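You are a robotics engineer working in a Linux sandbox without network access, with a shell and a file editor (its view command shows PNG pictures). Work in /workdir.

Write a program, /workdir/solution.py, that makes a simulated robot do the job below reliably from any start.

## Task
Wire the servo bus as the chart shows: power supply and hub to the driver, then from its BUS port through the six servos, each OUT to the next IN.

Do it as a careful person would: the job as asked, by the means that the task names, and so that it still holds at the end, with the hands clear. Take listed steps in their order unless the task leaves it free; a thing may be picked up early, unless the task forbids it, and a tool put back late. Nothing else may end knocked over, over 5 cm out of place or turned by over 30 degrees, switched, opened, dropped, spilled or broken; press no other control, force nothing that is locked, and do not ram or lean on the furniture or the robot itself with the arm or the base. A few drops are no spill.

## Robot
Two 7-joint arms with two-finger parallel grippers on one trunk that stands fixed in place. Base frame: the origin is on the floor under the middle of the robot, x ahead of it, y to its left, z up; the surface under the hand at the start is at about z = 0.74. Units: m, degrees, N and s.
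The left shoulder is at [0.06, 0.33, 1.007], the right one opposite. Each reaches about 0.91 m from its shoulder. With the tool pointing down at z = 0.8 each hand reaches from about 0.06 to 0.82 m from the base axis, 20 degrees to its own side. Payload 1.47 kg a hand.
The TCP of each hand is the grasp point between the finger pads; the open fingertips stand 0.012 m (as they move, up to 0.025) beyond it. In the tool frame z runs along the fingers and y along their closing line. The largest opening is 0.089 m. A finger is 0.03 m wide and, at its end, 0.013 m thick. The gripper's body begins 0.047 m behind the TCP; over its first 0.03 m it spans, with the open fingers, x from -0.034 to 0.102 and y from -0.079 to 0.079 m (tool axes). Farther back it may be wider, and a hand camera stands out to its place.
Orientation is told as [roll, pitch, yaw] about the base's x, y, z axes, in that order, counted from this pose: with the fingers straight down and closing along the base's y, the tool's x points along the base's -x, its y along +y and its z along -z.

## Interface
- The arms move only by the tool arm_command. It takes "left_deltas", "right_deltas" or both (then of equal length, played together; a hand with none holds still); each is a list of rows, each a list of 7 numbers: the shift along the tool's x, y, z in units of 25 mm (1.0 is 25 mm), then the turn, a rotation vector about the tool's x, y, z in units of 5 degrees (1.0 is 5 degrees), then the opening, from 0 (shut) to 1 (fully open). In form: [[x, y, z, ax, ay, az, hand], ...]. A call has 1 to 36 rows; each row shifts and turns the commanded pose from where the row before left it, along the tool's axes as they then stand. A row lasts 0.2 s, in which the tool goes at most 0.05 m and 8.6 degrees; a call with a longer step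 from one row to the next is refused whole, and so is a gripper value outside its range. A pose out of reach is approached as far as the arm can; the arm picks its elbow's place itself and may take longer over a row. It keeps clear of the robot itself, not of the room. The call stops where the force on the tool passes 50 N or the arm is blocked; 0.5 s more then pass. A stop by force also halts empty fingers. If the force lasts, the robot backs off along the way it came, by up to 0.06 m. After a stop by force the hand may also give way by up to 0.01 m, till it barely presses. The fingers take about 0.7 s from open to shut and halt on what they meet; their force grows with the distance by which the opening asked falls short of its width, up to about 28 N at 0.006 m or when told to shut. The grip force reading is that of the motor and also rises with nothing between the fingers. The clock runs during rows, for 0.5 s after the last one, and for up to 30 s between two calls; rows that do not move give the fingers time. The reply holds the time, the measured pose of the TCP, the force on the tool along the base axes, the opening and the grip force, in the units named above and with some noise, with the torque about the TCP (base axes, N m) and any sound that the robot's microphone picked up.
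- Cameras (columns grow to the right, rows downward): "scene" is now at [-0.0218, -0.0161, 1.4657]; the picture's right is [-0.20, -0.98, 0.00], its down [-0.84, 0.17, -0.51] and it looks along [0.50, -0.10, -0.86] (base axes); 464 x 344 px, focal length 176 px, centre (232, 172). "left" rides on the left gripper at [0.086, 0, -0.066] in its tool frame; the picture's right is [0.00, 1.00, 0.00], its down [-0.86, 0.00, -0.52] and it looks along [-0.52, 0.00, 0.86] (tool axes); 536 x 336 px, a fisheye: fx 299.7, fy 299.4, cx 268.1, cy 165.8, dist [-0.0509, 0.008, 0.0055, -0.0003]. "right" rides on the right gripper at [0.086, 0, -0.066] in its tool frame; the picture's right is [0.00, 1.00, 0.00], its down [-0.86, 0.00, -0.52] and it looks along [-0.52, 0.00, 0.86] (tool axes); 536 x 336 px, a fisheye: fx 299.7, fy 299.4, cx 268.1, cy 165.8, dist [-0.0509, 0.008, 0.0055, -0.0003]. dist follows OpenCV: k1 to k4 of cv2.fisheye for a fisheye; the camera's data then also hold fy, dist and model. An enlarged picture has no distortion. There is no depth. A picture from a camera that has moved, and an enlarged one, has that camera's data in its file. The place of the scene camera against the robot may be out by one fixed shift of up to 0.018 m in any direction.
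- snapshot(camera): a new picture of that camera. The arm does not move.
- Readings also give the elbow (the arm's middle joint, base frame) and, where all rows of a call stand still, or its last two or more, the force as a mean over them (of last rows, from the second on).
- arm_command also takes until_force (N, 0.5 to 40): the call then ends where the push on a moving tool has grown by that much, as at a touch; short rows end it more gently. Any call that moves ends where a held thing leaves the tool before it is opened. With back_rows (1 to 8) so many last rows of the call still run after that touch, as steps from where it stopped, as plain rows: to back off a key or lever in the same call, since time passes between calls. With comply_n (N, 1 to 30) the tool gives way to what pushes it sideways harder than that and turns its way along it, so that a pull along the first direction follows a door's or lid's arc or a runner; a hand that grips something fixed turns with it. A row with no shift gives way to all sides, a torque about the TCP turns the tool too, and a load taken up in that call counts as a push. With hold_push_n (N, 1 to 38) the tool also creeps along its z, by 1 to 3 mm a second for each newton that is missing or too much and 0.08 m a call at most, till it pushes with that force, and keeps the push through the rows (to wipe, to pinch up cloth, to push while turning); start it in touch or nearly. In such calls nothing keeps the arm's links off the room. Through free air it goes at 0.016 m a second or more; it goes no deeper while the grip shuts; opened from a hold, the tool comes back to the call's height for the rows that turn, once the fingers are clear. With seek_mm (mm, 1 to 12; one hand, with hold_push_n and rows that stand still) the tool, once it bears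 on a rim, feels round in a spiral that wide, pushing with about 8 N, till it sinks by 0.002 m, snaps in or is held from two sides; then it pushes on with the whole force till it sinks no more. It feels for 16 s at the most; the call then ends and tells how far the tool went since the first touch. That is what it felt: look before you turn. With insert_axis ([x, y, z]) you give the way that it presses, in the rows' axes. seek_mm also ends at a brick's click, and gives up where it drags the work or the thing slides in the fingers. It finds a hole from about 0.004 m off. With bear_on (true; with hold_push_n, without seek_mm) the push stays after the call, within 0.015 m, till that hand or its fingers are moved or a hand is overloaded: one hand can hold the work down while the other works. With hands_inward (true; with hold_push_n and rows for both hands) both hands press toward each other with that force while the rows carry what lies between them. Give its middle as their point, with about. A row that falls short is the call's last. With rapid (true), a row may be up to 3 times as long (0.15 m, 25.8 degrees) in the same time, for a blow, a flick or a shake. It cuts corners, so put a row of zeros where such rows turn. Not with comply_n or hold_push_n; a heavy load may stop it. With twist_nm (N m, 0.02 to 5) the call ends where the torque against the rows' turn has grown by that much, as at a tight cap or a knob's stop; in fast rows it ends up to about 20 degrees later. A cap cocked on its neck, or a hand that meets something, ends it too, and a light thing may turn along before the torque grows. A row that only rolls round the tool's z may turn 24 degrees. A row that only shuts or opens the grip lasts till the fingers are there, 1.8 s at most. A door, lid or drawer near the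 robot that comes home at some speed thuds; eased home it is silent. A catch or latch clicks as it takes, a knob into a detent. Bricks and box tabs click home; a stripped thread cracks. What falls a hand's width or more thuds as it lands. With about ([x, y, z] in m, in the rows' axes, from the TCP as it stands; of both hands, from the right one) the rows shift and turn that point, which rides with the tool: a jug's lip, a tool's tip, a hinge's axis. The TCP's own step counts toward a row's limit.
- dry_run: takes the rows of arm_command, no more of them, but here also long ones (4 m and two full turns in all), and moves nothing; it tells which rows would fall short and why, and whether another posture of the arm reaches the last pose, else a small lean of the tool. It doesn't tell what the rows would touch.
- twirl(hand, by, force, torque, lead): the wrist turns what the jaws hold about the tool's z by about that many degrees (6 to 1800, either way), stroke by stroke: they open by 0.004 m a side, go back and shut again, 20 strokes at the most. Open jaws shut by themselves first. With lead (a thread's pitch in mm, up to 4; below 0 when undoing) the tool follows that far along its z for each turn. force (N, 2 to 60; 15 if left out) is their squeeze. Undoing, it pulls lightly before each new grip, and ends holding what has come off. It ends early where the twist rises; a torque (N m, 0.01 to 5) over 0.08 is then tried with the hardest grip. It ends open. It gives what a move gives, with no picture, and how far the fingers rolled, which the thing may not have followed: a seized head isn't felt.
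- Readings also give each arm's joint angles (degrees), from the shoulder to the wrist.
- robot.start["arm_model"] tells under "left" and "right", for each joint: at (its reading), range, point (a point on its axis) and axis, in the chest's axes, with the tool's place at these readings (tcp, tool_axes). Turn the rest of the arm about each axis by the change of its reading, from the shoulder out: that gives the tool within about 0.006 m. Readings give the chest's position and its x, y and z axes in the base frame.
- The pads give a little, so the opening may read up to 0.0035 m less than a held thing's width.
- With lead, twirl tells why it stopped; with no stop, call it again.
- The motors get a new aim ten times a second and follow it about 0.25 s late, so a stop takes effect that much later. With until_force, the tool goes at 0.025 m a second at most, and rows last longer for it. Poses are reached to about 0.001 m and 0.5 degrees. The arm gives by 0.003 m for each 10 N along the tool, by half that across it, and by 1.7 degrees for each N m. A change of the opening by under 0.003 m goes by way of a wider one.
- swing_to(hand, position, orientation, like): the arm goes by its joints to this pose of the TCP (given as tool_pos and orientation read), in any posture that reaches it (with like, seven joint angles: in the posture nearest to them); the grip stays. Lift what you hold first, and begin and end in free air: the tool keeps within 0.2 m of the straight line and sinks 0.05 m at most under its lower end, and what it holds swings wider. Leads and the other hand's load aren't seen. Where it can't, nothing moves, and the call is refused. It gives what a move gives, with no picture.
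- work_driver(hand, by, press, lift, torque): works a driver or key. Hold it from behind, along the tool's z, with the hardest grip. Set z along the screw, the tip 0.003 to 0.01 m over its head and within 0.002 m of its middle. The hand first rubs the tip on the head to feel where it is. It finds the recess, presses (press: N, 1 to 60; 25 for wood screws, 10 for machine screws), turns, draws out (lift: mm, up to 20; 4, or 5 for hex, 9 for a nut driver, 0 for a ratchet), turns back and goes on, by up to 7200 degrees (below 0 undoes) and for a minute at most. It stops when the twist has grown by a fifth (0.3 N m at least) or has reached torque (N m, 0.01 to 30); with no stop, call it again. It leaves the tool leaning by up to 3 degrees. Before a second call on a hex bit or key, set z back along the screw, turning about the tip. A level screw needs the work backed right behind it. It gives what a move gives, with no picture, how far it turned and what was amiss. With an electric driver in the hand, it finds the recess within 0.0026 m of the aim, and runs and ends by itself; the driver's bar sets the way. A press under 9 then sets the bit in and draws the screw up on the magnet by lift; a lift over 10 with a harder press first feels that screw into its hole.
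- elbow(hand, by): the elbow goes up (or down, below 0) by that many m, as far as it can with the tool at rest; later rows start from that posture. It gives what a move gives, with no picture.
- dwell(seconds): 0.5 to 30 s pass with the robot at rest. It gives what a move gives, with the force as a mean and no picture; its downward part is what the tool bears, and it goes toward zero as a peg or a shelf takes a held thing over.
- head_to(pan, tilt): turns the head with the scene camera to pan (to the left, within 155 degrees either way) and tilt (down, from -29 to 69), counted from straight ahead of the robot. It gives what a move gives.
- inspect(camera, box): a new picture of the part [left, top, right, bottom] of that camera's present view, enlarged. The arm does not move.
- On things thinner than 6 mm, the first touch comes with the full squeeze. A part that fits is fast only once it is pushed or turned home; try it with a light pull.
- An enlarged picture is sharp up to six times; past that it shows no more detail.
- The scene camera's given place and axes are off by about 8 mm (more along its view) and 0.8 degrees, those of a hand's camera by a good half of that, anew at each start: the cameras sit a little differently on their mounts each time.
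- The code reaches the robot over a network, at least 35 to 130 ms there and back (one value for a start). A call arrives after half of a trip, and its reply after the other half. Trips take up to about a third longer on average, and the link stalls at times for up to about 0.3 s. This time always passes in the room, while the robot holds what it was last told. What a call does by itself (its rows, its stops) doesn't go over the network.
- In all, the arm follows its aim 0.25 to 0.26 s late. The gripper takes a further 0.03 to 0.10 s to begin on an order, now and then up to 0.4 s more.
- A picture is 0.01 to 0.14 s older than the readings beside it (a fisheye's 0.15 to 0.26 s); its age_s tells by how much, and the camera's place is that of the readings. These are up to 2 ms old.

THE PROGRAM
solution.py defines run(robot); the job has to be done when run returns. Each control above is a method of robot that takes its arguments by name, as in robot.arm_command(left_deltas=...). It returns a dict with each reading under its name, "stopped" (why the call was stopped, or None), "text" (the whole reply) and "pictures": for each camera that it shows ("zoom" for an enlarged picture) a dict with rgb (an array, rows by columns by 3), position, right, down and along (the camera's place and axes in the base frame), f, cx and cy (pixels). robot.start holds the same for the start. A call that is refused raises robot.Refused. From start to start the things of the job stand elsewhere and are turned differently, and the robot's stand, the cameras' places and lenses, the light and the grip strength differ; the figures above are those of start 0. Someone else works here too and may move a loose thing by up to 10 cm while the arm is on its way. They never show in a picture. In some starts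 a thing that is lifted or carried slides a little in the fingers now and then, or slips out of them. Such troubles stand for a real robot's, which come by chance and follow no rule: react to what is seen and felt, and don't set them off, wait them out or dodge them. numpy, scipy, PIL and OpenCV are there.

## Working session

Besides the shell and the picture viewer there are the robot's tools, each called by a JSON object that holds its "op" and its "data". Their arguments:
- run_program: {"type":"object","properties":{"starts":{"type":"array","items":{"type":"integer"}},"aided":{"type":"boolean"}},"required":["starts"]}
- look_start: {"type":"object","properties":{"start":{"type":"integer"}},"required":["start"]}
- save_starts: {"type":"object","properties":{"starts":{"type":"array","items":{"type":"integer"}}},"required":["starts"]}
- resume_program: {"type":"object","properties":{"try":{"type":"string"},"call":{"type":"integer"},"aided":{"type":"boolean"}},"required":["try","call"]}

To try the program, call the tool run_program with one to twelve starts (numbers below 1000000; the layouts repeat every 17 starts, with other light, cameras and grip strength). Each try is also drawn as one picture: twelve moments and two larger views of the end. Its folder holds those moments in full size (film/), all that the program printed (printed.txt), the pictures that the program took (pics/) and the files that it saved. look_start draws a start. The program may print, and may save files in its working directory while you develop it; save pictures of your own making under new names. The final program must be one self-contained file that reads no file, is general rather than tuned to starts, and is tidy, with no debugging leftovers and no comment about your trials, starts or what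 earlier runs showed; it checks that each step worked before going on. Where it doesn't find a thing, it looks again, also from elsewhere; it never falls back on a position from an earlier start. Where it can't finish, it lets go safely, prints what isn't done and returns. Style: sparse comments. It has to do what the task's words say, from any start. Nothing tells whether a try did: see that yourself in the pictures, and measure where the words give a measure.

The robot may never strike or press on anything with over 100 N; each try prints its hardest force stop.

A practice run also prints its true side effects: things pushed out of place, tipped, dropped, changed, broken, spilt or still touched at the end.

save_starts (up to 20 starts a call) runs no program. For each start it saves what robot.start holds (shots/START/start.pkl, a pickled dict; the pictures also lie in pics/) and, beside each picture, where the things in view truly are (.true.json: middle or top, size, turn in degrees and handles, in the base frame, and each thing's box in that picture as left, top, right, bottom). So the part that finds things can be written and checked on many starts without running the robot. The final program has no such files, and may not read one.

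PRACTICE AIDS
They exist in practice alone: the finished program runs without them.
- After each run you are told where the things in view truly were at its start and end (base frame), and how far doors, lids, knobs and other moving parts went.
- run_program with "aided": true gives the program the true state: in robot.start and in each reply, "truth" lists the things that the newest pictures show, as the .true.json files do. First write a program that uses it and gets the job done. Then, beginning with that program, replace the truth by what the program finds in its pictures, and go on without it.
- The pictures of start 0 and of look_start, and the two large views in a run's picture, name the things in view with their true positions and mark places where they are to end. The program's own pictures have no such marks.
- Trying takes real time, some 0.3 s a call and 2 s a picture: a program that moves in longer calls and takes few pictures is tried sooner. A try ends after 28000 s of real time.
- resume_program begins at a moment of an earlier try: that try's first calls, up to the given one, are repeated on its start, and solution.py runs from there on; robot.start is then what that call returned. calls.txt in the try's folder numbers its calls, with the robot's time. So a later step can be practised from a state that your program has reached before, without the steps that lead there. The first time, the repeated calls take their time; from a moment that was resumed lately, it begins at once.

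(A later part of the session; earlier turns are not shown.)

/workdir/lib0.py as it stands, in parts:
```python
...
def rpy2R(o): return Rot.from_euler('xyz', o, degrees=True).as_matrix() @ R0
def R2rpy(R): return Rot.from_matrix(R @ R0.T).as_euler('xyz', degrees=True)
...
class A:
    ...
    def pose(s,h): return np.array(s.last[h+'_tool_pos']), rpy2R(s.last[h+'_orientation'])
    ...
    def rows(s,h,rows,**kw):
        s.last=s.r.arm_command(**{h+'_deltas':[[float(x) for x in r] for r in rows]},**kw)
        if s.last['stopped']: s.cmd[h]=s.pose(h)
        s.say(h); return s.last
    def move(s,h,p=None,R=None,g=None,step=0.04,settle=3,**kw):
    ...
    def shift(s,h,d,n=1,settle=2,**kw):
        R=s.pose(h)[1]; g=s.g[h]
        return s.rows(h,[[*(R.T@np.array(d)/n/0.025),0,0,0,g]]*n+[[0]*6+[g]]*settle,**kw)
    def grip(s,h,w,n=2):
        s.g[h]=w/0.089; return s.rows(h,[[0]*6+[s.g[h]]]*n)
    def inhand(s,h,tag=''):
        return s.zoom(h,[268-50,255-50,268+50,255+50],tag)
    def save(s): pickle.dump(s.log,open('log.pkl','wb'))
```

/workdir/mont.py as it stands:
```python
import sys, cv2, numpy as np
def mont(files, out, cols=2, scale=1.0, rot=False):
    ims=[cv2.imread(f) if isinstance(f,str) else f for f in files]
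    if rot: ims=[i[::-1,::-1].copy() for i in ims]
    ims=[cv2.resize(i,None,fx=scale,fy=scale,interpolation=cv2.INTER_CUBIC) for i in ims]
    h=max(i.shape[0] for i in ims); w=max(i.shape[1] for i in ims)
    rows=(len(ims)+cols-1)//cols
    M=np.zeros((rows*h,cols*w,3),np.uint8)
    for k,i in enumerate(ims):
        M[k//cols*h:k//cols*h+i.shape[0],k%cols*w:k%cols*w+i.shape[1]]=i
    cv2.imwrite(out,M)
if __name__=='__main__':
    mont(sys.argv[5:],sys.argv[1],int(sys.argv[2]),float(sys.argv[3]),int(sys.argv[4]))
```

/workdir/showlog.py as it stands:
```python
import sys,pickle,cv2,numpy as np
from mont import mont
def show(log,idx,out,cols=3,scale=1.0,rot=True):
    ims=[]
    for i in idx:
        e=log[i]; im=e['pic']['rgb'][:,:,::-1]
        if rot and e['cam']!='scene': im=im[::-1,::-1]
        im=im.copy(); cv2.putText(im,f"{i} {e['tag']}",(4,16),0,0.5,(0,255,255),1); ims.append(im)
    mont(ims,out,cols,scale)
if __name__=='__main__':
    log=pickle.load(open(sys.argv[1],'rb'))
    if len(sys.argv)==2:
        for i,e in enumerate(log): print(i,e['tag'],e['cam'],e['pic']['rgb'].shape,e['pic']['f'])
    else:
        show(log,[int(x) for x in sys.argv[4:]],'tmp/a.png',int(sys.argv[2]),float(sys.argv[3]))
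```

{"op": "run_program", "data": {"starts": [0]}}

```text
start 0: the program ran to its end; ended at 76 s after 56 calls; force stops 0; side effects: none; picture: runs/005_start0/film.png
truly, at the start (base frame, m): power lead middle [0.383, 0.282, 0.743]; power plug middle [0.474, 0.279, 0.746], turned -107.0 degrees; power plug middle [0.46, 0.233, 0.746], turned -107.0 degrees; usb lead middle [0.406, 0.162, 0.743]; usb plug middle [0.494, 0.185, 0.746], turned -91.0 degrees; usb plug middle [0.494, 0.137, 0.746], turned -91.0 degrees; servo lead middle [0.368, 0.125, 0.744]; servo plug middle [0.434, 0.157, 0.746], turned -83.0 degrees; servo plug middle [0.438, 0.108, 0.746], turned -83.0 degrees; servo lead middle [0.43, -0.034, 0.743]; servo plug middle [0.487, -0.025, 0.746], turned -80.0 degrees; servo plug middle [0.496, -0.072, 0.746], turned -80.0 degrees; servo lead middle [0.334, -0.085, 0.743]; servo plug middle [0.393, -0.042, 0.746], turned -73.0 degrees; servo plug middle [0.407, -0.088, 0.746], turned -73.0 degrees; servo lead middle [0.279, -0.169, 0.743]
truly, at the end (base frame, m): power lead middle [0.409, 0.308, 0.751]; power plug middle [0.513, 0.32, 0.774], turned -90.0 degrees; power plug middle [0.462, 0.233, 0.746], turned -118.0 degrees; usb lead middle [0.406, 0.162, 0.743]; usb plug middle [0.494, 0.185, 0.746], turned -91.0 degrees; usb plug middle [0.494, 0.137, 0.746], turned -91.0 degrees; servo lead middle [0.368, 0.125, 0.744]; servo plug middle [0.434, 0.157, 0.746], turned -83.0 degrees; servo plug middle [0.438, 0.108, 0.746], turned -83.0 degrees; servo lead middle [0.43, -0.034, 0.743]; servo plug middle [0.487, -0.025, 0.746], turned -80.0 degrees; servo plug middle [0.496, -0.072, 0.746], turned -80.0 degrees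; servo lead middle [0.334, -0.085, 0.743]; servo plug middle [0.393, -0.042, 0.746], turned -73.0 degrees; servo plug middle [0.407, -0.088, 0.746], turned -73.0 degrees; servo lead middle [0.279, -0.169, 0.743]
op 0.0127 28.3 None []
 [65] t=46.5 left [0.4959, 0.3195, 0.7938] [0.1, 0.1, 0.1] F [-0.4, 1.6, 0.5] T [-0.01, 0.02, 0.02] op 0.0127 27.9 None []
 [66] t=47.9 left [0.4968, 0.3194, 0.7949] [0.0, 0.1, 0.1] F [0.1, -0.2, -0.2] T [-0.01, -0.01, 0.0] op 0.0127 27.7 None []
 [69] t=49.3 left [0.4978, 0.3199, 0.7944] [0.0, 0.1, 0.1] F [-0.4, -1.2, 1.0] T [0.02, 0.0, 0.0] op 0.0127 27.6 None []
 [70] t=50.8 left [0.4974, 0.3199, 0.7945] [0.0, 0.2, 0.1] F [-0.9, -0.9, -2.0] T [-0.01, 0.09, -0.02] op 0.0127 27.9 None []
 [72] t=52.2 left [0.4987, 0.3197, 0.7941] [0.0, 0.1, 0.0] F [-2.0, -1.5, 0.2] T [-0.02, 0.05, -0.03] op 0.0127 28.3 None []
 [73] t=53.6 left [0.4996, 0.3198, 0.7938] [0.0, 0.2, 0.0] F [-3.1, -2.2, 0.6] T [-0.05, 0.05, -0.06] op 0.0127 28.3 None []
 [75] t=55.0 left [0.5, 0.3197, 0.7939] [-0.1, 0.1, 0.1] F [-1.9, -0.3, -3.5] T [0.0, 0.1, -0.01] op 0.0127 27.9 None []
 [77] t=56.5 left [0.5013, 0.3198, 0.7941] [-0.1, 0.2, 0.0] F [-5.4, -0.9, -1.3] T [-0.01, 0.14, -0.04] op 0.0127 27.5 None []
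 [79] t=57.9 left [0.5013, 0.3198, 0.7941] [-0.1, 0.2, 0.0] F [-5.2, -0.6, -1.1] T [0.01, 0.13, 0.01] op 0.0127 27.7 None []
 [81] t=59.3 left [0.5018, 0.3197, 0.7941] [0.0, 0.3, 0.2] F [-6.9, 0.8, -0.5] T [0.01, 0.16, 0.0] op 0.0127 27.7 None []
 [83] t=60.8 left [0.5022, 0.3197, 0.794] [0.0, 0.3, 0.2] F [-6.7, 1.3, 0.8] T [0.03, 0.19, -0.01] op 0.0127 27.8 None []
 [85] t=62.2 left [0.5031, 0.3198, 0.794] [0.0, 0.4, 0.2] F [-9.1, 1.6, 0.1] T [0.0, 0.15, 0.05] op 0.0127 27.9 None []
 [87] t=63.6 left [0.506, 0.3198, 0.794] [-0.1, 0.1, 0.1] F [-8.2, 0.6, 0.5] T [0.02, 0.15, 0.0] op 0.0127 27.8 None ['heard: snap']
 [88] t=65.0 left [0.5065, 0.3198, 0.794] [-0.1, 0.2, 0.2] F [-7.0, 1.6, 0.4] T [0.05, 0.14, 0.07] op 0.0127 27.6 None []
 [93] t=66.6 left [0.5065, 0.3199, 0.794] [-0.1, 0.2, 0.1] F [-6.4, -0.4, -1.5] T [0.01, 0.14, -0.03] op 0.0127 27.9 None []
 [94] t=68.1 left [0.5065, 0.3198, 0.794] [-0.1, 0.2, 0.2] F [-6.1, 1.9, -1.2] T [0.03, 0.12, 0.02] op 0.0127 27.9 None []
 [96] t=69.5 left [0.5065, 0.3199, 0.794] [-0.1, 0.1, 0.1] F [-2.7, 0.3, -1.5] T [0.01, 0.09, 0.03] op 0.0127 27.6 None []
 [98] t=71.8 left [0.5064, 0.3198, 0.7939] [-0.1, 0.1, 0.2] F [-0.1, 0.4, 0.3] T [0.02, 0.02, 0.01] op 0.0184 0.1 None []
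 [100] t=73.4 left [0.5057, 0.3203, 0.8449] [-0.1, 0.1, 0.2] F [1.1, -0.2, -0.2] T [-0.01, 0.01, 0.03] op 0.0184 0.1 None []
 [101] t=75.3 left [0.4938, 0.269, 0.8868] [0.1, 9.9, -0.1] F [0.7, -0.4, 0.3] T [0.04, -0.01, 0.02] op 0.0888 0.1 None []
```

```bash
cd /workdir; cut -c1-250 runs/005*/printed.txt;  python3 showlog.py runs/005_start0/log.pkl 3 1 $(seq 0 8)
```

```text
 [2] t=3.0 right [0.3525, -0.4526, 1.1009] [0.0, 0.0, -0.1] F [-0.3, -0.7, -0.2] T [0.01, 0.02, -0.02] op 0.0886 0.2 None []
 [5] t=6.7 left [0.4179, 0.3594, 0.7756] [0.0, 0.0, -0.1] F [-0.2, -0.1, 0.0] T [0.02, 0.0, -0.01] op 0.013 0.1 None []
 [7] t=8.0 left [0.4212, 0.3602, 0.7745] [0.0, 0.0, -0.1] F [0.5, 0.2, 0.3] T [0.0, 0.0, -0.01] op 0.0124 0.0 None []
 [8] t=9.2 left [0.4208, 0.3594, 0.7755] [0.0, 0.1, -0.1] F [-0.5, 0.2, -0.3] T [0.04, 0.0, 0.01] op 0.0126 0.1 None []
 [9] t=10.4 left [0.4204, 0.3603, 0.7745] [0.0, 0.0, 0.4] F [0.6, 0.3, -0.8] T [-0.02, -0.03, -0.01] op 0.0126 0.1 None []
 [11] t=13.3 left [0.4207, 0.3606, 0.7652] [0.0, 0.0, 0.4] F [-0.2, -0.4, 0.2] T [-0.01, -0.03, -0.03] op 0.0124 0.1 stopped in row 11 (left hand): the force on the tool changed by as much as was asked; the commanded pose now lies on the row's line, 
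dwell [12] t=14.4 left [0.421, 0.3617, 0.7653] [0.0, 0.0, 0.4] F [-0.5, -0.8, -0.8] T [0.02, -0.04, -0.02] op 0.0126 0.0 None []
 [14] t=15.9 left [0.4198, 0.3592, 0.7738] [0.0, 0.0, -0.1] F [0.2, 1.9, 0.2] T [0.0, 0.02, -0.01] op 0.0256 0.1 None []
 [14] t=17.1 left [0.42, 0.3604, 0.7749] [0.0, 0.0, -0.1] F [-0.8, 0.2, 1.0] T [0.0, -0.01, 0.01] op 0.0256 0.0 None []
 [15] t=18.3 left [0.42, 0.3602, 0.7759] [0.0, 0.1, -0.1] F [0.8, -1.0, -0.4] T [0.0, -0.03, -0.01] op 0.0256 0.0 None []
 [16] t=19.6 left [0.4198, 0.3594, 0.7748] [0.0, 0.0, -0.1] F [-0.6, 0.8, 0.3] T [0.0, -0.01, -0.03] op 0.0256 0.0 None []
 [19] t=22.5 left [0.4202, 0.3606, 0.7652] [0.0, 0.1, -0.1] F [0.3, 0.8, 1.3] T [0.0, 0.01, -0.03] op 0.0256 0.1 stopped in row 12 (left hand): the force on the tool changed by as much as was asked; the commanded pose now lies on the row's line, as f
dwell [19] t=23.6 left [0.4201, 0.3596, 0.7651] [0.0, 0.0, -0.1] F [-0.5, -0.3, -0.2] T [0.01, 0.0, 0.04] op 0.0256 0.1 None []
 [21] t=25.1 left [0.418, 0.3604, 0.7993] [0.1, -0.2, 0.3] F [0.0, 0.2, 0.5] T [-0.03, -0.02, 0.02] op 0.0256 0.2 None []
 [23] t=26.9 left [0.4663, 0.2804, 0.7964] [-0.1, 0.0, -17.0] F [0.0, 0.6, 0.4] T [0.02, 0.0, -0.03] op 0.0256 0.0 None []
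 [23] t=28.1 left [0.4666, 0.2822, 0.7971] [-0.1, 0.0, -17.0] F [0.5, -1.1, -0.1] T [0.02, -0.02, -0.01] op 0.0256 0.1 None []
 [24] t=29.4 left [0.4666, 0.2822, 0.7963] [-0.1, 0.0, -17.0] F [-0.3, -0.8, -0.1] T [0.0, -0.01, -0.03] op 0.0256 0.0 None []
 [25] t=30.6 left [0.4668, 0.2811, 0.7972] [0.4, 0.1, -17.0] F [0.0, 1.0, -0.5] T [-0.03, 0.02, 0.03] op 0.0256 0.0 None []
 [30] t=33.0 left [0.467, 0.2796, 0.7663] [0.4, 0.1, -17.0] F [-0.4, -0.1, 0.1] T [0.0, 0.01, -0.01] op 0.0256 0.2 None []
 [32] t=34.4 left [0.4669, 0.2796, 0.7663] [0.4, 0.1, -17.0] F [0.1, -0.3, -0.5] T [0.01, 0.01, -0.03] op 0.0132 28.2 None []
 [38] t=36.1 left [0.4681, 0.2801, 0.8016] [0.4, 0.1, -17.0] F [0.4, 0.0, -0.2] T [-0.01, -0.01, -0.01] op 0.0132 28.2 None []
 [48] t=38.2 left [0.4927, 0.32, 0.7953] [-0.3, -0.2, -0.2] F [0.5, -0.2, 0.6] T [-0.01, 0.0, 0.01] op 0.0132 27.7 None []
 [50] t=39.5 left [0.4923, 0.3196, 0.7929] [0.1, 0.1, 0.1] F [1.2, -2.0, -0.5] T [-0.02, 0.0, -0.02] op 0.0132 27.8 None []
 [51] t=40.7 left [0.4923, 0.3196, 0.7945] [0.1, 0.1, 0.1] F [0.3, 0.0, 0.1] T [0.0, -0.02, -0.01] op 0.0132 27.3 None []
 [53] t=41.9 left [0.4923, 0.3195, 0.7945] [0.1, 0.1, 0.1] F [0.2, 0.9, -0.3] T [-0.04, -0.01, -0.01] op 0.0132 28.0 None []
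 [61] t=43.6 left [0.4939, 0.3198, 0.794] [0.1, 0.1, 0.1] F [0.3, 0.0, 0.2] T [-0.02, -0.01, -0.01] op 0.0127 28.5 None []
 [63] t=45.0 left [0.495, 0.3195, 0.794] [0.1, 0.1, 0.1] F [-0.2, 0.2, -0.3] T [0.02, -0.02, 0.03] op 0.0127 28.3 None []
 [65] t=46.5 left [0.4959, 0.3195, 0.7938] [0.1, 0.1, 0.1] F [-0.4, 1.6, 0.5] T [-0.01, 0.02, 0.02] op 0.0127 27.9 None []
 [66] t=47.9 left [0.4968, 0.3194, 0.7949] [0.0, 0.1, 0.1] F [0.1, -0.2, -0.2] T [-0.01, -0.01, 0.0] op 0.0127 27.7 None []
 [69] t=49.3 left [0.4978, 0.3199, 0.7944] [0.0, 0.1, 0.1] F [-0.4, -1.2, 1.0] T [0.02, 0.0, 0.0] op 0.0127 27.6 None []
 [70] t=50.8 left [0.4974, 0.3199, 0.7945] [0.0, 0.2, 0.1] F [-0.9, -0.9, -2.0] T [-0.01, 0.09, -0.02] op 0.0127 27.9 None []
 [72] t=52.2 left [0.4987, 0.3197, 0.7941] [0.0, 0.1, 0.0] F [-2.0, -1.5, 0.2] T [-0.02, 0.05, -0.03] op 0.0127 28.3 None []
 [73] t=53.6 left [0.4996, 0.3198, 0.7938] [0.0, 0.2, 0.0] F [-3.1, -2.2, 0.6] T [-0.05, 0.05, -0.06] op 0.0127 28.3 None []
 [75] t=55.0 left [0.5, 0.3197, 0.7939] [-0.1, 0.1, 0.1] F [-1.9, -0.3, -3.5] T [0.0, 0.1, -0.01] op 0.0127 27.9 None []
 [77] t=56.5 left [0.5013, 0.3198, 0.7941] [-0.1, 0.2, 0.0] F [-5.4, -0.9, -1.3] T [-0.01, 0.14, -0.04] op 0.0127 27.5 None []
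 [79] t=57.9 left [0.5013, 0.3198, 0.7941] [-0.1, 0.2, 0.0] F [-5.2, -0.6, -1.1] T [0.01, 0.13, 0.01] op 0.0127 27.7 None []
 [81] t=59.3 left [0.5018, 0.3197, 0.7941] [0.0, 0.3, 0.2] F [-6.9, 0.8, -0.5] T [0.01, 0.16, 0.0] op 0.0127 27.7 None []
 [83] t=60.8 left [0.5022, 0.3197, 0.794] [0.0, 0.3, 0.2] F [-6.7, 1.3, 0.8] T [0.03, 0.19, -0.01] op 0.0127 27.8 None []
 [85] t=62.2 left [0.5031, 0.3198, 0.794] [0.0, 0.4, 0.2] F [-9.1, 1.6, 0.1] T [0.0, 0.15, 0.05] op 0.0127 27.9 None []
 [87] t=63.6 left [0.506, 0.3198, 0.794] [-0.1, 0.1, 0.1] F [-8.2, 0.6, 0.5] T [0.02, 0.15, 0.0] op 0.0127 27.8 None ['heard: snap']
 [88] t=65.0 left [0.5065, 0.3198, 0.794] [-0.1, 0.2, 0.2] F [-7.0, 1.6, 0.4] T [0.05, 0.14, 0.07] op 0.0127 27.6 None []
 [93] t=66.6 left [0.5065, 0.3199, 0.794] [-0.1, 0.2, 0.1] F [-6.4, -0.4, -1.5] T [0.01, 0.14, -0.03] op 0.0127 27.9 None []
 [94] t=68.1 left [0.5065, 0.3198, 0.794] [-0.1, 0.2, 0.2] F [-6.1, 1.9, -1.2] T [0.03, 0.12, 0.02] op 0.0127 27.9 None []
 [96] t=69.5 left [0.5065, 0.3199, 0.794] [-0.1, 0.1, 0.1] F [-2.7, 0.3, -1.5] T [0.01, 0.09, 0.03] op 0.0127 27.6 None []
 [98] t=71.8 left [0.5064, 0.3198, 0.7939] [-0.1, 0.1, 0.2] F [-0.1, 0.4, 0.3] T [0.02, 0.02, 0.01] op 0.0184 0.1 None []
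 [100] t=73.4 left [0.5057, 0.3203, 0.8449] [-0.1, 0.1, 0.2] F [1.1, -0.2, -0.2] T [-0.01, 0.01, 0.03] op 0.0184 0.1 None []
 [101] t=75.3 left [0.4938, 0.269, 0.8868] [0.1, 9.9, -0.1] F [0.7, -0.4, 0.3] T [0.04, -0.01, 0.02] op 0.0888 0.1 None []
```

View /workdir/tmp/a.png

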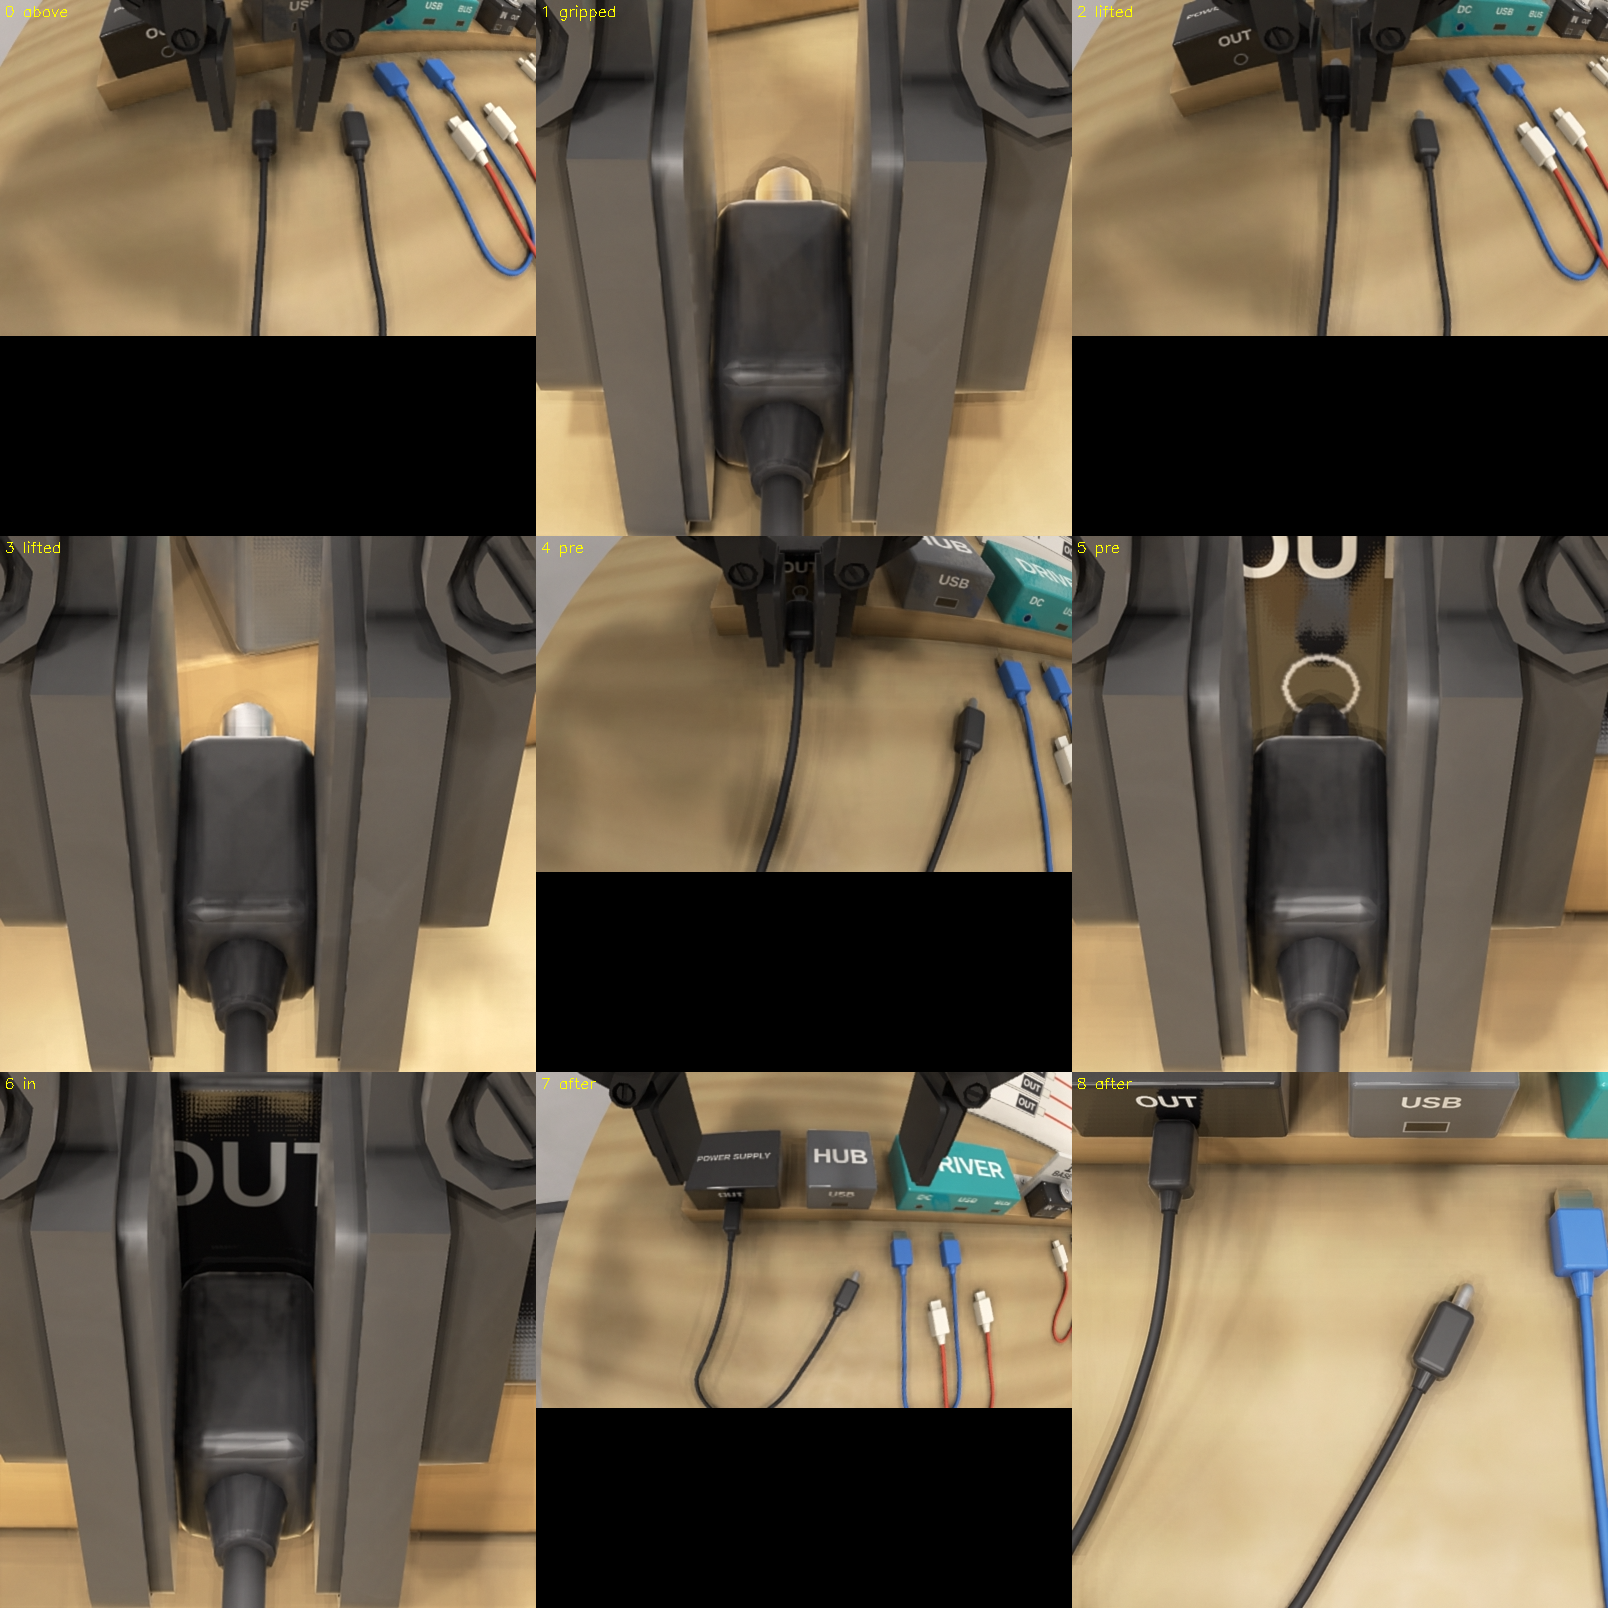

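```bash
cd /workdir; grep -o "stopped in row.*" runs/005*/printed.txt | head -1; cat lib0.py > solution.py; cat >> solution.py <<'EOF'
def grasp(a,h,c,yaw,w=0.026):
    R=rpy2R([0,0,yaw]); ax=-R[:,0]
    p=np.array(c)-0.007*ax; p[2]=0.7665
    a.move(h,p+[0,0,0.03],R,g=w/0.089)
    a.move(h,p+[0,0,0.005],R)
    a.move(h,p,R,until_force=5)
    r=a.grip(h,0,3)
    off=np.array(c)-a.pose(h)[0]
    q=a.pose(h)[1].T@off; q[1]=0
    a.shift(h,[0,0,0.035],3)
    return q
def at(q,port,nose,gap,dy=0,dz=0,o=(0,0,0)):
    R=rpy2R(o); tip=q+[-0.011-nose,0,0]
    return np.array(port)+[-gap,dy,dz]-R@tip,R
def tipof(a,h,q,nose,port):
    p,R=a.pose(h); return ((p+R@(q+[-0.011-nose,0,0])-port)*1000).round(1)
def run(robot):
    a=A(robot); L='left'
    a.move('right',[0.35,-0.45,1.1],rpy2R([0,0,0]))
    a.move(L,[0.45,0.0,0.85],rpy2R([0,0,0]),g=0.3)
    q=grasp(a,L,[0.4877,-0.0249,0.746],10); print('q',q)
    port=np.array([0.5237,0.0287,0.7742])
    a.move(L,*at(q,port,0.007,0.006))
    a.inhand(L,'pre')
    for dy,dz,o in [(0,0,(0,0,0)),(1,0,(0,0,0)),(2,0,(0,0,0)),(3,0,(0,0,0)),(-1.5,0,(0,0,0)),(-2.5,0,(0,0,0)),(0,1,(0,0,0)),(0,2,(0,0,0)),(0,3,(0,0,0)),(0,-1,(0,0,0)),(0,-2,(0,0,0)),(0,-3,(0,0,0)),(0,0,(0,-6,0)),(0,0,(0,-12,0)),(0,0,(6,0,0)),(0,0,(12,0,0)),(0,0,(0,0,6)),(0,0,(0,0,12))]:
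        a.move(L,*at(q,port,0.007,0.005,dy/1000,dz/1000,o))
        a.shift(L,[0.003,0,0],3)
        t0=tipof(a,L,q,0.007,port)
        r=a.shift(L,[0.006,0,0],6,until_force=8)
        print('TRIAL',dy,dz,o,t0,tipof(a,L,q,0.007,port),r['left_ft_force'],r['stopped'] is not None)
        a.shift(L,[-0.009,0,0],6)
    a.inhand(L,'after trials')
    a.move(L,*at(q,port,0.007,0.002,0.0025,0.0025))
    R=a.pose(L)[1]
    r=a.rows(L,[[0,0,0,0,0,0,0]]*3,hold_push_n=14,seek_mm=5,insert_axis=[float(x) for x in R.T@[1,0,0]])
    print(r['text']); print('SEEK',tipof(a,L,q,0.007,port))
    a.inhand(L,'seek')
    for i in range(8):
        r=a.shift(L,[-0.001,0,0],1,settle=3); print('PULL',tipof(a,L,q,0.007,port),r['left_ft_force'])
    a.inhand(L,'pulled')
    a.save()
EOF
```

```text
stopped in row 11 (left hand): the force on the tool changed by as much as was asked; the commanded pose now lies on the row's line, as far along as the tool got ["stopped in row 11 (left hand): the force on the tool changed by as much as was asked; the commanded pose now lies on the row's line, as far along as the tool got"]
```

{"op": "run_program", "data": {"starts": [0]}}

```text
start 0: the program ran to its end; ended at 165 s after 94 calls; force stops 0; side effects: sb bus3 lead a is still touched; picture: runs/006_start0/film.png
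truly, at the start (base frame, m): power lead middle [0.383, 0.282, 0.743]; power plug middle [0.474, 0.279, 0.746], turned -107.0 degrees; power plug middle [0.46, 0.233, 0.746], turned -107.0 degrees; usb lead middle [0.406, 0.162, 0.743]; usb plug middle [0.494, 0.185, 0.746], turned -91.0 degrees; usb plug middle [0.494, 0.137, 0.746], turned -91.0 degrees; servo lead middle [0.368, 0.125, 0.744]; servo plug middle [0.434, 0.157, 0.746], turned -83.0 degrees; servo plug middle [0.438, 0.108, 0.746], turned -83.0 degrees; servo lead middle [0.43, -0.034, 0.743]; servo plug middle [0.487, -0.025, 0.746], turned -80.0 degrees; servo plug middle [0.496, -0.072, 0.746], turned -80.0 degrees; servo lead middle [0.334, -0.085, 0.743]; servo plug middle [0.393, -0.042, 0.746], turned -73.0 degrees; servo plug middle [0.407, -0.088, 0.746], turned -73.0 degrees; servo lead middle [0.279, -0.169, 0.743]
truly, at the end (base frame, m): power lead middle [0.383, 0.282, 0.743]; power plug middle [0.474, 0.279, 0.746], turned -107.0 degrees; power plug middle [0.46, 0.233, 0.746], turned -107.0 degrees; usb lead middle [0.406, 0.162, 0.743]; usb plug middle [0.494, 0.185, 0.746], turned -91.0 degrees; usb plug middle [0.494, 0.137, 0.746], turned -91.0 degrees; servo lead middle [0.368, 0.125, 0.744]; servo plug middle [0.434, 0.157, 0.746], turned -83.0 degrees; servo plug middle [0.438, 0.108, 0.746], turned -83.0 degrees; servo lead middle [0.44, 0.029, 0.76]; servo plug middle [0.505, 0.03, 0.775], turned -90.0 degrees; servo plug middle [0.481, -0.041, 0.746], turned -112.0 degrees; servo lead middle [0.334, -0.085, 0.743]; servo plug middle [0.393, -0.042, 0.746], turned -73.0 degrees; servo plug middle [0.407, -0.088, 0.746], turned -73.0 degrees; servo lead middle [0.279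, -0.169, 0.743]
 from two sides; the commanded pose is now the measured one']
time: 152.7
left_tool_pos: [0.5074, 0.0292, 0.7953]
left_orientation: [-0.1, 2.5, -0.2]
left_ft_force: [-1.5, -0.5, 0.5]
left_mean force: [-7.34, -0.11, 0.99]
left_ft_torque: [0.02, 0.05, -0.01]
left_opening: 0.0127
left_grasp_force: 28.1
left_joint angles: [47.6, 28.5, -15.4, 109.3, 12.2, 45.8, -155.1]
left_elbow: [0.1962, 0.2056, 1.2395]
right_tool_pos: [0.3526, -0.4525, 1.1009]
right_orientation: [0.0, 0.0, -0.1]
right_ft_force: [0.6, 0.4, 0.0]
right_mean force: [-0.03, 0.1, -0.05]
right_ft_torque: [-0.01, 0.0, 0.0]
right_opening: 0.0886
right_grasp_force: 0.1
right_joint angles: [56.7, -56.5, -43.2, 119.9, -36.1, 104.6, -161.0]
right_elbow: [-0.0328, -0.5333, 1.2014]
left joints allow a turn about the tool's z of: [60.0, -360.0]
the left tool went since the first touch: [0.0073, -0.0016, 0.0001]
chest position: [0.0, -0.0001, 1.0071]
chest axes: [[1.0, 0.0, 0.0], [0.0, 1.0, 0.0], [0.0, 0.0, 1.0]]
head pan, tilt: [-11.3, 59.4]
heard: snap
stopped in row 3 (left hand): it sank and bears again, or is held from two sides; the commanded pose is now the measured one
SEEK [7.1 0.4 0.1]
 [156] t=154.3 left [0.5073, 0.0291, 0.7952] [0.0, 2.4, -0.1] F [2.7, 1.0, -0.6] T [0.0, -0.09, 0.01] op 0.0127 28.4 None []
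PULL [7.1 0.4 0. ] [2.7, 1.0, -0.6]
 [157] t=155.7 left [0.5073, 0.0291, 0.7952] [0.0, 2.4, -0.1] F [2.8, -0.2, -0.8] T [0.03, -0.06, 0.02] op 0.0127 27.6 None []
PULL [7.1 0.4 0. ] [2.8, -0.2, -0.8]
 [158] t=157.2 left [0.5071, 0.0292, 0.7951] [-0.2, 2.2, 0.0] F [4.4, 0.1, -1.8] T [0.0, -0.12, 0.02] op 0.0127 28.1 None []
PULL [6.9 0.4 0. ] [4.4, 0.1, -1.8]
 [159] t=158.7 left [0.5067, 0.0291, 0.7952] [-0.2, 2.2, -0.1] F [7.4, -0.6, -4.1] T [0.02, -0.07, -0.04] op 0.0127 27.9 None []
PULL [6.5 0.3 0.1] [7.4, -0.6, -4.1]
 [160] t=160.1 left [0.5063, 0.0291, 0.7952] [-0.2, 2.2, -0.1] F [7.3, -1.7, -3.7] T [-0.02, -0.07, -0.03] op 0.0127 28.5 None []
PULL [6.1 0.3 0.1] [7.3, -1.7, -3.7]
 [161] t=161.5 left [0.5045, 0.0293, 0.7956] [-0.2, 2.3, -0.1] F [7.2, -1.8, -4.8] T [-0.05, -0.04, -0.04] op 0.0127 28.0 None []
PULL [4.3 0.5 0.5] [7.2, -1.8, -4.8]
 [162] t=163.0 left [0.5003, 0.0297, 0.7957] [-0.1, 2.6, -0.2] F [-0.5, -0.3, -0.1] T [-0.02, 0.01, -0.01] op 0.0127 27.8 None ['heard: pop']
PULL [-0.   0.9  0.5] [-0.5, -0.3, -0.1]
 [163] t=164.4 left [0.5003, 0.0297, 0.7957] [-0.1, 2.6, -0.2] F [-0.5, 0.2, -0.4] T [-0.01, -0.03, 0.03] op 0.0127 28.1 None []
PULL [-0.   0.9  0.5] [-0.5, 0.2, -0.4]
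```

```bash
cd /workdir; grep -E "^(TRIAL|q|SEEK|PULL)|heard" runs/006*/printed.txt | cut -c1-600; grep -B24 ^SEEK runs/006*/printed.txt | grep -v -E "^(left|right|chest|head)";  python3 showlog.py runs/006_start0/log.pkl 4 0.75 0 1 2 3
```

```text
q [-0.00630868  0.          0.01996724]
TRIAL 0 0 (0, 0, 0) [-1.1 -1.1 -0.4] [ 2.8 -0.2 -0.5] [-7.2, 1.4, -2.2] False
TRIAL 1 0 (0, 0, 0) [-2.2  1.3  0.1] [ 2.5  0.  -0.8] [-6.8, 1.4, 3.5] False
TRIAL 2 0 (0, 0, 0) [-2.3  1.7  0.1] [ 0.8  1.  -0.5] [-4.4, -1.0, 0.1] False
TRIAL 3 0 (0, 0, 0) [-3.3  3.7 -0.7] [-0.   3.3 -1. ] [-4.3, 0.1, 0.8] False
TRIAL -1.5 0 (0, 0, 0) [-1.6 -1.7  0. ] [ 0.2 -1.3 -0.4] [-0.5, -0.2, -0.2] True
TRIAL -2.5 0 (0, 0, 0) [-2.4 -1.8 -1.3] [ 0.1 -3.1 -1.3] [-1.1, 0.6, 0.2] True
TRIAL 0 1 (0, 0, 0) [-3.6  0.7  1. ] [ 1.1 -0.  -0.2] [-4.0, 1.4, -0.8] False
TRIAL 0 2 (0, 0, 0) [-1.7  0.5  1.9] [ 1.1 -0.   0.6] [-3.4, 0.1, -2.0] False
TRIAL 0 3 (0, 0, 0) [-2.2  0.6  3.2] [-0.9  0.2  1.5] [-0.2, -0.5, -0.2] True
TRIAL 0 -1 (0, 0, 0) [-2.5  0.4 -0.8] [ 0.3 -0.6  0.8] [0.3, 0.5, 1.2] True
TRIAL 0 -2 (0, 0, 0) [-2.   0.6 -1.6] [ 0.3 -0.4 -3. ] [-5.1, -0.2, 0.7] False
TRIAL 0 -3 (0, 0, 0) [-1.5 -0.6 -4. ] [ 0.4  0.6 -4.2] [-4.4, 0.8, 0.4] False
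TRIAL 0 0 (0, -6, 0) [-3.8  0.5 -0.4] [-0.4 -0.3  0.3] [-0.1, 0.0, 1.7] True
TRIAL 0 0 (0, -12, 0) [-2.8  1.1 -0.4] [1.3 0.2 0.4] [-4.4, -1.1, 1.3] False
TRIAL 0 0 (6, 0, 0) [-1.7  0.1  0.1] [ 1.6 -0.7  0.2] [-0.8, -0.3, 0.3] True
TRIAL 0 0 (12, 0, 0) [-2.1 -1.6 -0.9] [ 0.7 -1.2 -0. ] [0.8, -0.6, -0.3] True
TRIAL 0 0 (0, 0, 6) [-2.3 -0.2  0.8] [ 1.5 -0.6  0.5] [-3.7, 1.9, -0.7] False
TRIAL 0 0 (0, 0, 12) [-2.9  0.6 -0. ] [ 1.6 -0.1  0.4] [-4.5, -0.2, 1.3] False
 [152] t=152.7 left [0.5074, 0.0292, 0.7953] [-0.1, 2.5, -0.2] F [-1.5, -0.5, 0.5] T [0.02, 0.05, -0.01] op 0.0127 28.1 stopped in row 3 (left hand): it sank and bears again, or is held from two sides; the commanded pose is now the measured one ['the left tool went since the first touch: [0.0073, -0.0016, 0.0001]', 'heard: snap', 'stopped in row 3 (left hand): it sank and bears again, or is held from two sides; the commanded pose is now the measured one']
heard: snap
SEEK [7.1 0.4 0.1]
PULL [7.1 0.4 0. ] [2.7, 1.0, -0.6]
PULL [7.1 0.4 0. ] [2.8, -0.2, -0.8]
PULL [6.9 0.4 0. ] [4.4, 0.1, -1.8]
PULL [6.5 0.3 0.1] [7.4, -0.6, -4.1]
PULL [6.1 0.3 0.1] [7.3, -1.7, -3.7]
PULL [4.3 0.5 0.5] [7.2, -1.8, -4.8]
 [162] t=163.0 left [0.5003, 0.0297, 0.7957] [-0.1, 2.6, -0.2] F [-0.5, -0.3, -0.1] T [-0.02, 0.01, -0.01] op 0.0127 27.8 None ['heard: pop']
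PULL [-0.   0.9  0.5] [-0.5, -0.3, -0.1]
PULL [-0.   0.9  0.5] [-0.5, 0.2, -0.4]
the left tool went since the first touch: [0.0073, -0.0016, 0.0001]
heard: snap
stopped in row 3 (left hand): it sank and bears again, or is held from two sides; the commanded pose is now the measured one
SEEK [7.1 0.4 0.1]
```

View /workdir/tmp/a.png

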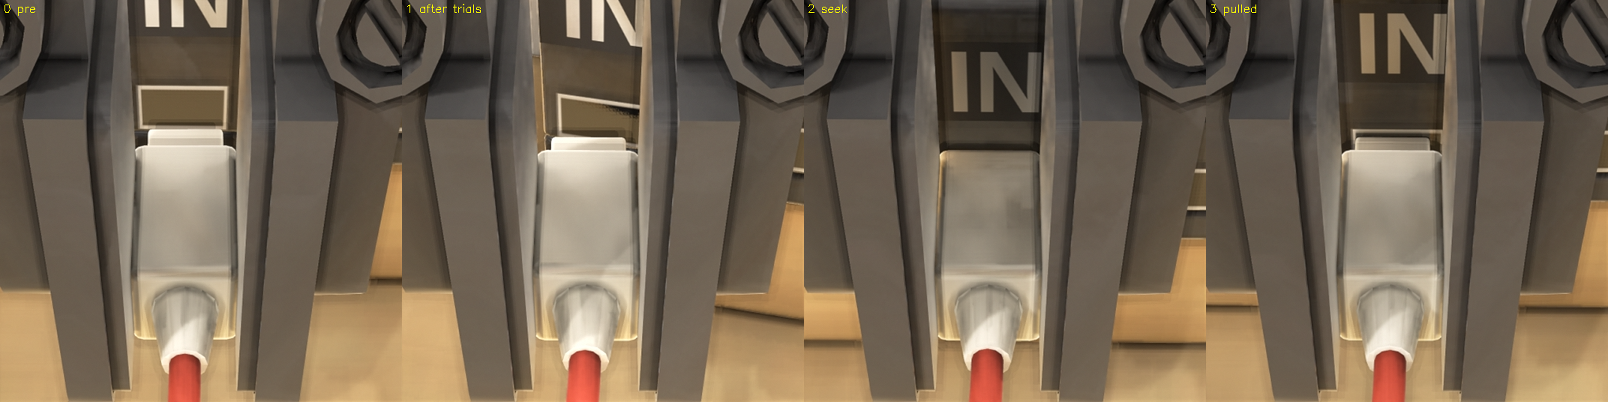

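```bash
cd /workdir; cat > kin0.py <<'EOF'
import pickle,numpy as np
from lib0 import *
st=pickle.load(open('shots/0/start.pkl','rb'))
class Kin:
    def __init__(s,h):
        m=st['arm_model'][h]; s.at=np.radians(m['at']); s.rng=np.radians(m['range']); c=np.array(st['chest position'])
        s.pt=np.array(m['point'])+c; s.ax=np.array(m['axis']); s.ax/=np.linalg.norm(s.ax,axis=1)[:,None]
        s.tcp=np.array(m['tcp'])+c; s.R=np.array(m['tool_axes']).T
        s.K=[np.array([[0,-a[2],a[1]],[a[2],0,-a[0]],[-a[1],a[0],0]]) for a in s.ax]
    def fk(s,q):
        R=np.eye(3); t=np.zeros(3); A=[];P=[]
        for i in range(7):
            A.append(R@s.ax[i]); P.append(R@s.pt[i]+t)
            d=q[i]-s.at[i]; Q=np.eye(3)+np.sin(d)*s.K[i]+(1-np.cos(d))*s.K[i]@s.K[i]
            t=t+R@(s.pt[i]-Q@s.pt[i]); R=R@Q
        p=R@s.tcp+t; A=np.array(A);P=np.array(P)
        return p,R@s.R,np.vstack([np.cross(A,p-P).T,A.T*0.3]),P
    def ik(s,p,R,q,n=80,m=np.radians(3)):
        q=q.copy(); lo,hi=s.rng[:,0]+m,s.rng[:,1]-m
        for i in range(n):
            pp,RR,J,P=s.fk(q); e=np.r_[p-pp,0.3*Rot.from_matrix(R@RR.T).as_rotvec()]
            if np.linalg.norm(e)<3e-4: return q,True,P
            free=np.ones(7,bool)
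            for k in range(3):
                Jf=J*free; d=Jf.T@np.linalg.solve(Jf@Jf.T+2e-4*np.eye(6),e)
                bad=((q<=lo)&(d<0))|((q>=hi)&(d>0))
                if not bad.any(): break
                free&=~bad
            d*=min(1,0.3/abs(d).max()); q=np.clip(q+d,lo,hi)
        return q,False,P
if __name__=='__main__':
    k=Kin('left')
    q=np.radians([47.6, 28.5, -15.4, 109.3, 12.2, 45.8, -155.1]); p,R,_,P=k.fk(q); print(p,R2rpy(R),P[3])
    for pitch in (0,-10):
      for name,q0 in (('A',np.radians([30,10,-20,100,0,60,-150])),('B',np.radians([-30,10,20,100,0,60,150]))):
        print('pitch',pitch,name)
        for x in (0.35,0.5,0.6,0.66,0.72):
            line=f'{x}: '
            for y in (-0.15,-0.05,0.05,0.15,0.25,0.35,0.45,0.52):
                ok=[yaw for yaw in range(-120,121,10) if k.ik(np.array([x,y,0.78]),rpy2R([0,pitch,yaw]),np.r_[q0[:6],np.clip(q0[6]+np.radians(yaw),-3,3)],40)[1]]
                line+=f'{y}:[{min(ok)},{max(ok)}] ' if ok else f'{y}:-- '
            print(line)
EOF
time python3 kin0.py
```

```text
[0.50723143 0.02906828 0.79522255] [-0.04897162  2.50029309 -0.23188872] [0.19444068 0.20321698 1.24045709]
pitch 0 A
0.35: -0.15:[-90,120] -0.05:[-90,120] 0.05:[-80,120] 0.15:[-70,120] 0.25:[-60,120] 0.35:[-120,120] 0.45:[-120,120] 0.52:[-120,120] 
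0.5: -0.15:[-70,120] -0.05:[-70,120] 0.05:[-60,120] 0.15:[-60,120] 0.25:[-50,120] 0.35:[-40,120] 0.45:[-20,120] 0.52:[-10,120] 
0.6: -0.15:[-40,120] -0.05:[-50,120] 0.05:[-50,120] 0.15:[-50,120] 0.25:[-40,120] 0.35:[-30,120] 0.45:[-20,120] 0.52:[-10,120] 
0.66: -0.15:-- -0.05:[-40,120] 0.05:[-40,120] 0.15:[-40,120] 0.25:[-30,120] 0.35:[-20,120] 0.45:[-10,120] 0.52:[0,120] 
0.72: -0.15:-- -0.05:-- 0.05:[-30,120] 0.15:[-30,120] 0.25:[-20,120] 0.35:[-20,120] 0.45:[-10,120] 0.52:[0,120] 
pitch 0 B
0.35: -0.15:[-120,-30] -0.05:[-120,-20] 0.05:[-120,0] 0.15:[-120,120] 0.25:[-120,120] 0.35:[-120,120] 0.45:[-120,60] 0.52:[-120,70] 
0.5: -0.15:[-120,-30] -0.05:[-120,-10] 0.05:[-120,0] 0.15:[-120,10] 0.25:[-120,30] 0.35:[-120,40] 0.45:[-120,50] 0.52:[-120,60] 
0.6: -0.15:[-120,-40] -0.05:[-120,-20] 0.05:[-120,0] 0.15:[-120,10] 0.25:[-120,20] 0.35:[-120,30] 0.45:[-120,120] 0.52:[-120,50] 
0.66: -0.15:-- -0.05:[-120,-30] 0.05:[-120,-10] 0.15:[-120,10] 0.25:[-120,20] 0.35:[-120,30] 0.45:[-120,40] 0.52:[-120,40] 
0.72: -0.15:-- -0.05:-- 0.05:[-120,-20] 0.15:[-120,0] 0.25:[-120,10] 0.35:[-120,20] 0.45:[-120,30] 0.52:[-120,30] 
pitch -10 A
0.35: -0.15:[-90,120] -0.05:[-90,120] 0.05:[-80,120] 0.15:[-70,120] 0.25:[-50,120] 0.35:[-70,120] 0.45:[-70,120] 0.52:[-120,120] 
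0.5: -0.15:[-70,120] -0.05:[-70,120] 0.05:[-60,120] 0.15:[-60,120] 0.25:[-50,120] 0.35:[-30,120] 0.45:[-20,120] 0.52:[-10,120] 
0.6: -0.15:[-50,40] -0.05:[-60,120] 0.05:[-50,120] 0.15:[-50,120] 0.25:[-40,120] 0.35:[-30,120] 0.45:[-20,120] 0.52:[-10,120] 
0.66: -0.15:-- -0.05:[-50,70] 0.05:[-50,120] 0.15:[-40,120] 0.25:[-30,120] 0.35:[-20,120] 0.45:[-10,120] 0.52:[-10,120] 
0.72: -0.15:-- -0.05:[-30,-10] 0.05:[-40,70] 0.15:[-30,120] 0.25:[-30,120] 0.35:[-20,120] 0.45:[-10,120] 0.52:[0,120] 
pitch -10 B
0.35: -0.15:[-120,-30] -0.05:[-120,-20] 0.05:[-120,-10] 0.15:[-120,80] 0.25:[-120,70] 0.35:[-120,40] 0.45:[-120,60] 0.52:[-120,70] 
0.5: -0.15:[-120,-30] -0.05:[-120,-10] 0.05:[-120,0] 0.15:[-120,10] 0.25:[-120,30] 0.35:[-120,40] 0.45:[-120,50] 0.52:[-120,60] 
0.6: -0.15:[-120,-30] -0.05:[-120,-10] 0.05:[-120,0] 0.15:[-120,10] 0.25:[-120,20] 0.35:[-120,30] 0.45:[-120,40] 0.52:[-120,50] 
0.66: -0.15:-- -0.05:[-120,-20] 0.05:[-120,0] 0.15:[-120,10] 0.25:[-120,20] 0.35:[-120,30] 0.45:[-120,40] 0.52:[-120,40] 
0.72: -0.15:-- -0.05:[-50,-30] 0.05:[-120,-10] 0.15:[-120,0] 0.25:[-120,10] 0.35:[-120,20] 0.45:[-120,30] 0.52:[-120,30] 
real	1m19.306s
user	1m18.969s
sys	0m0.169s
```

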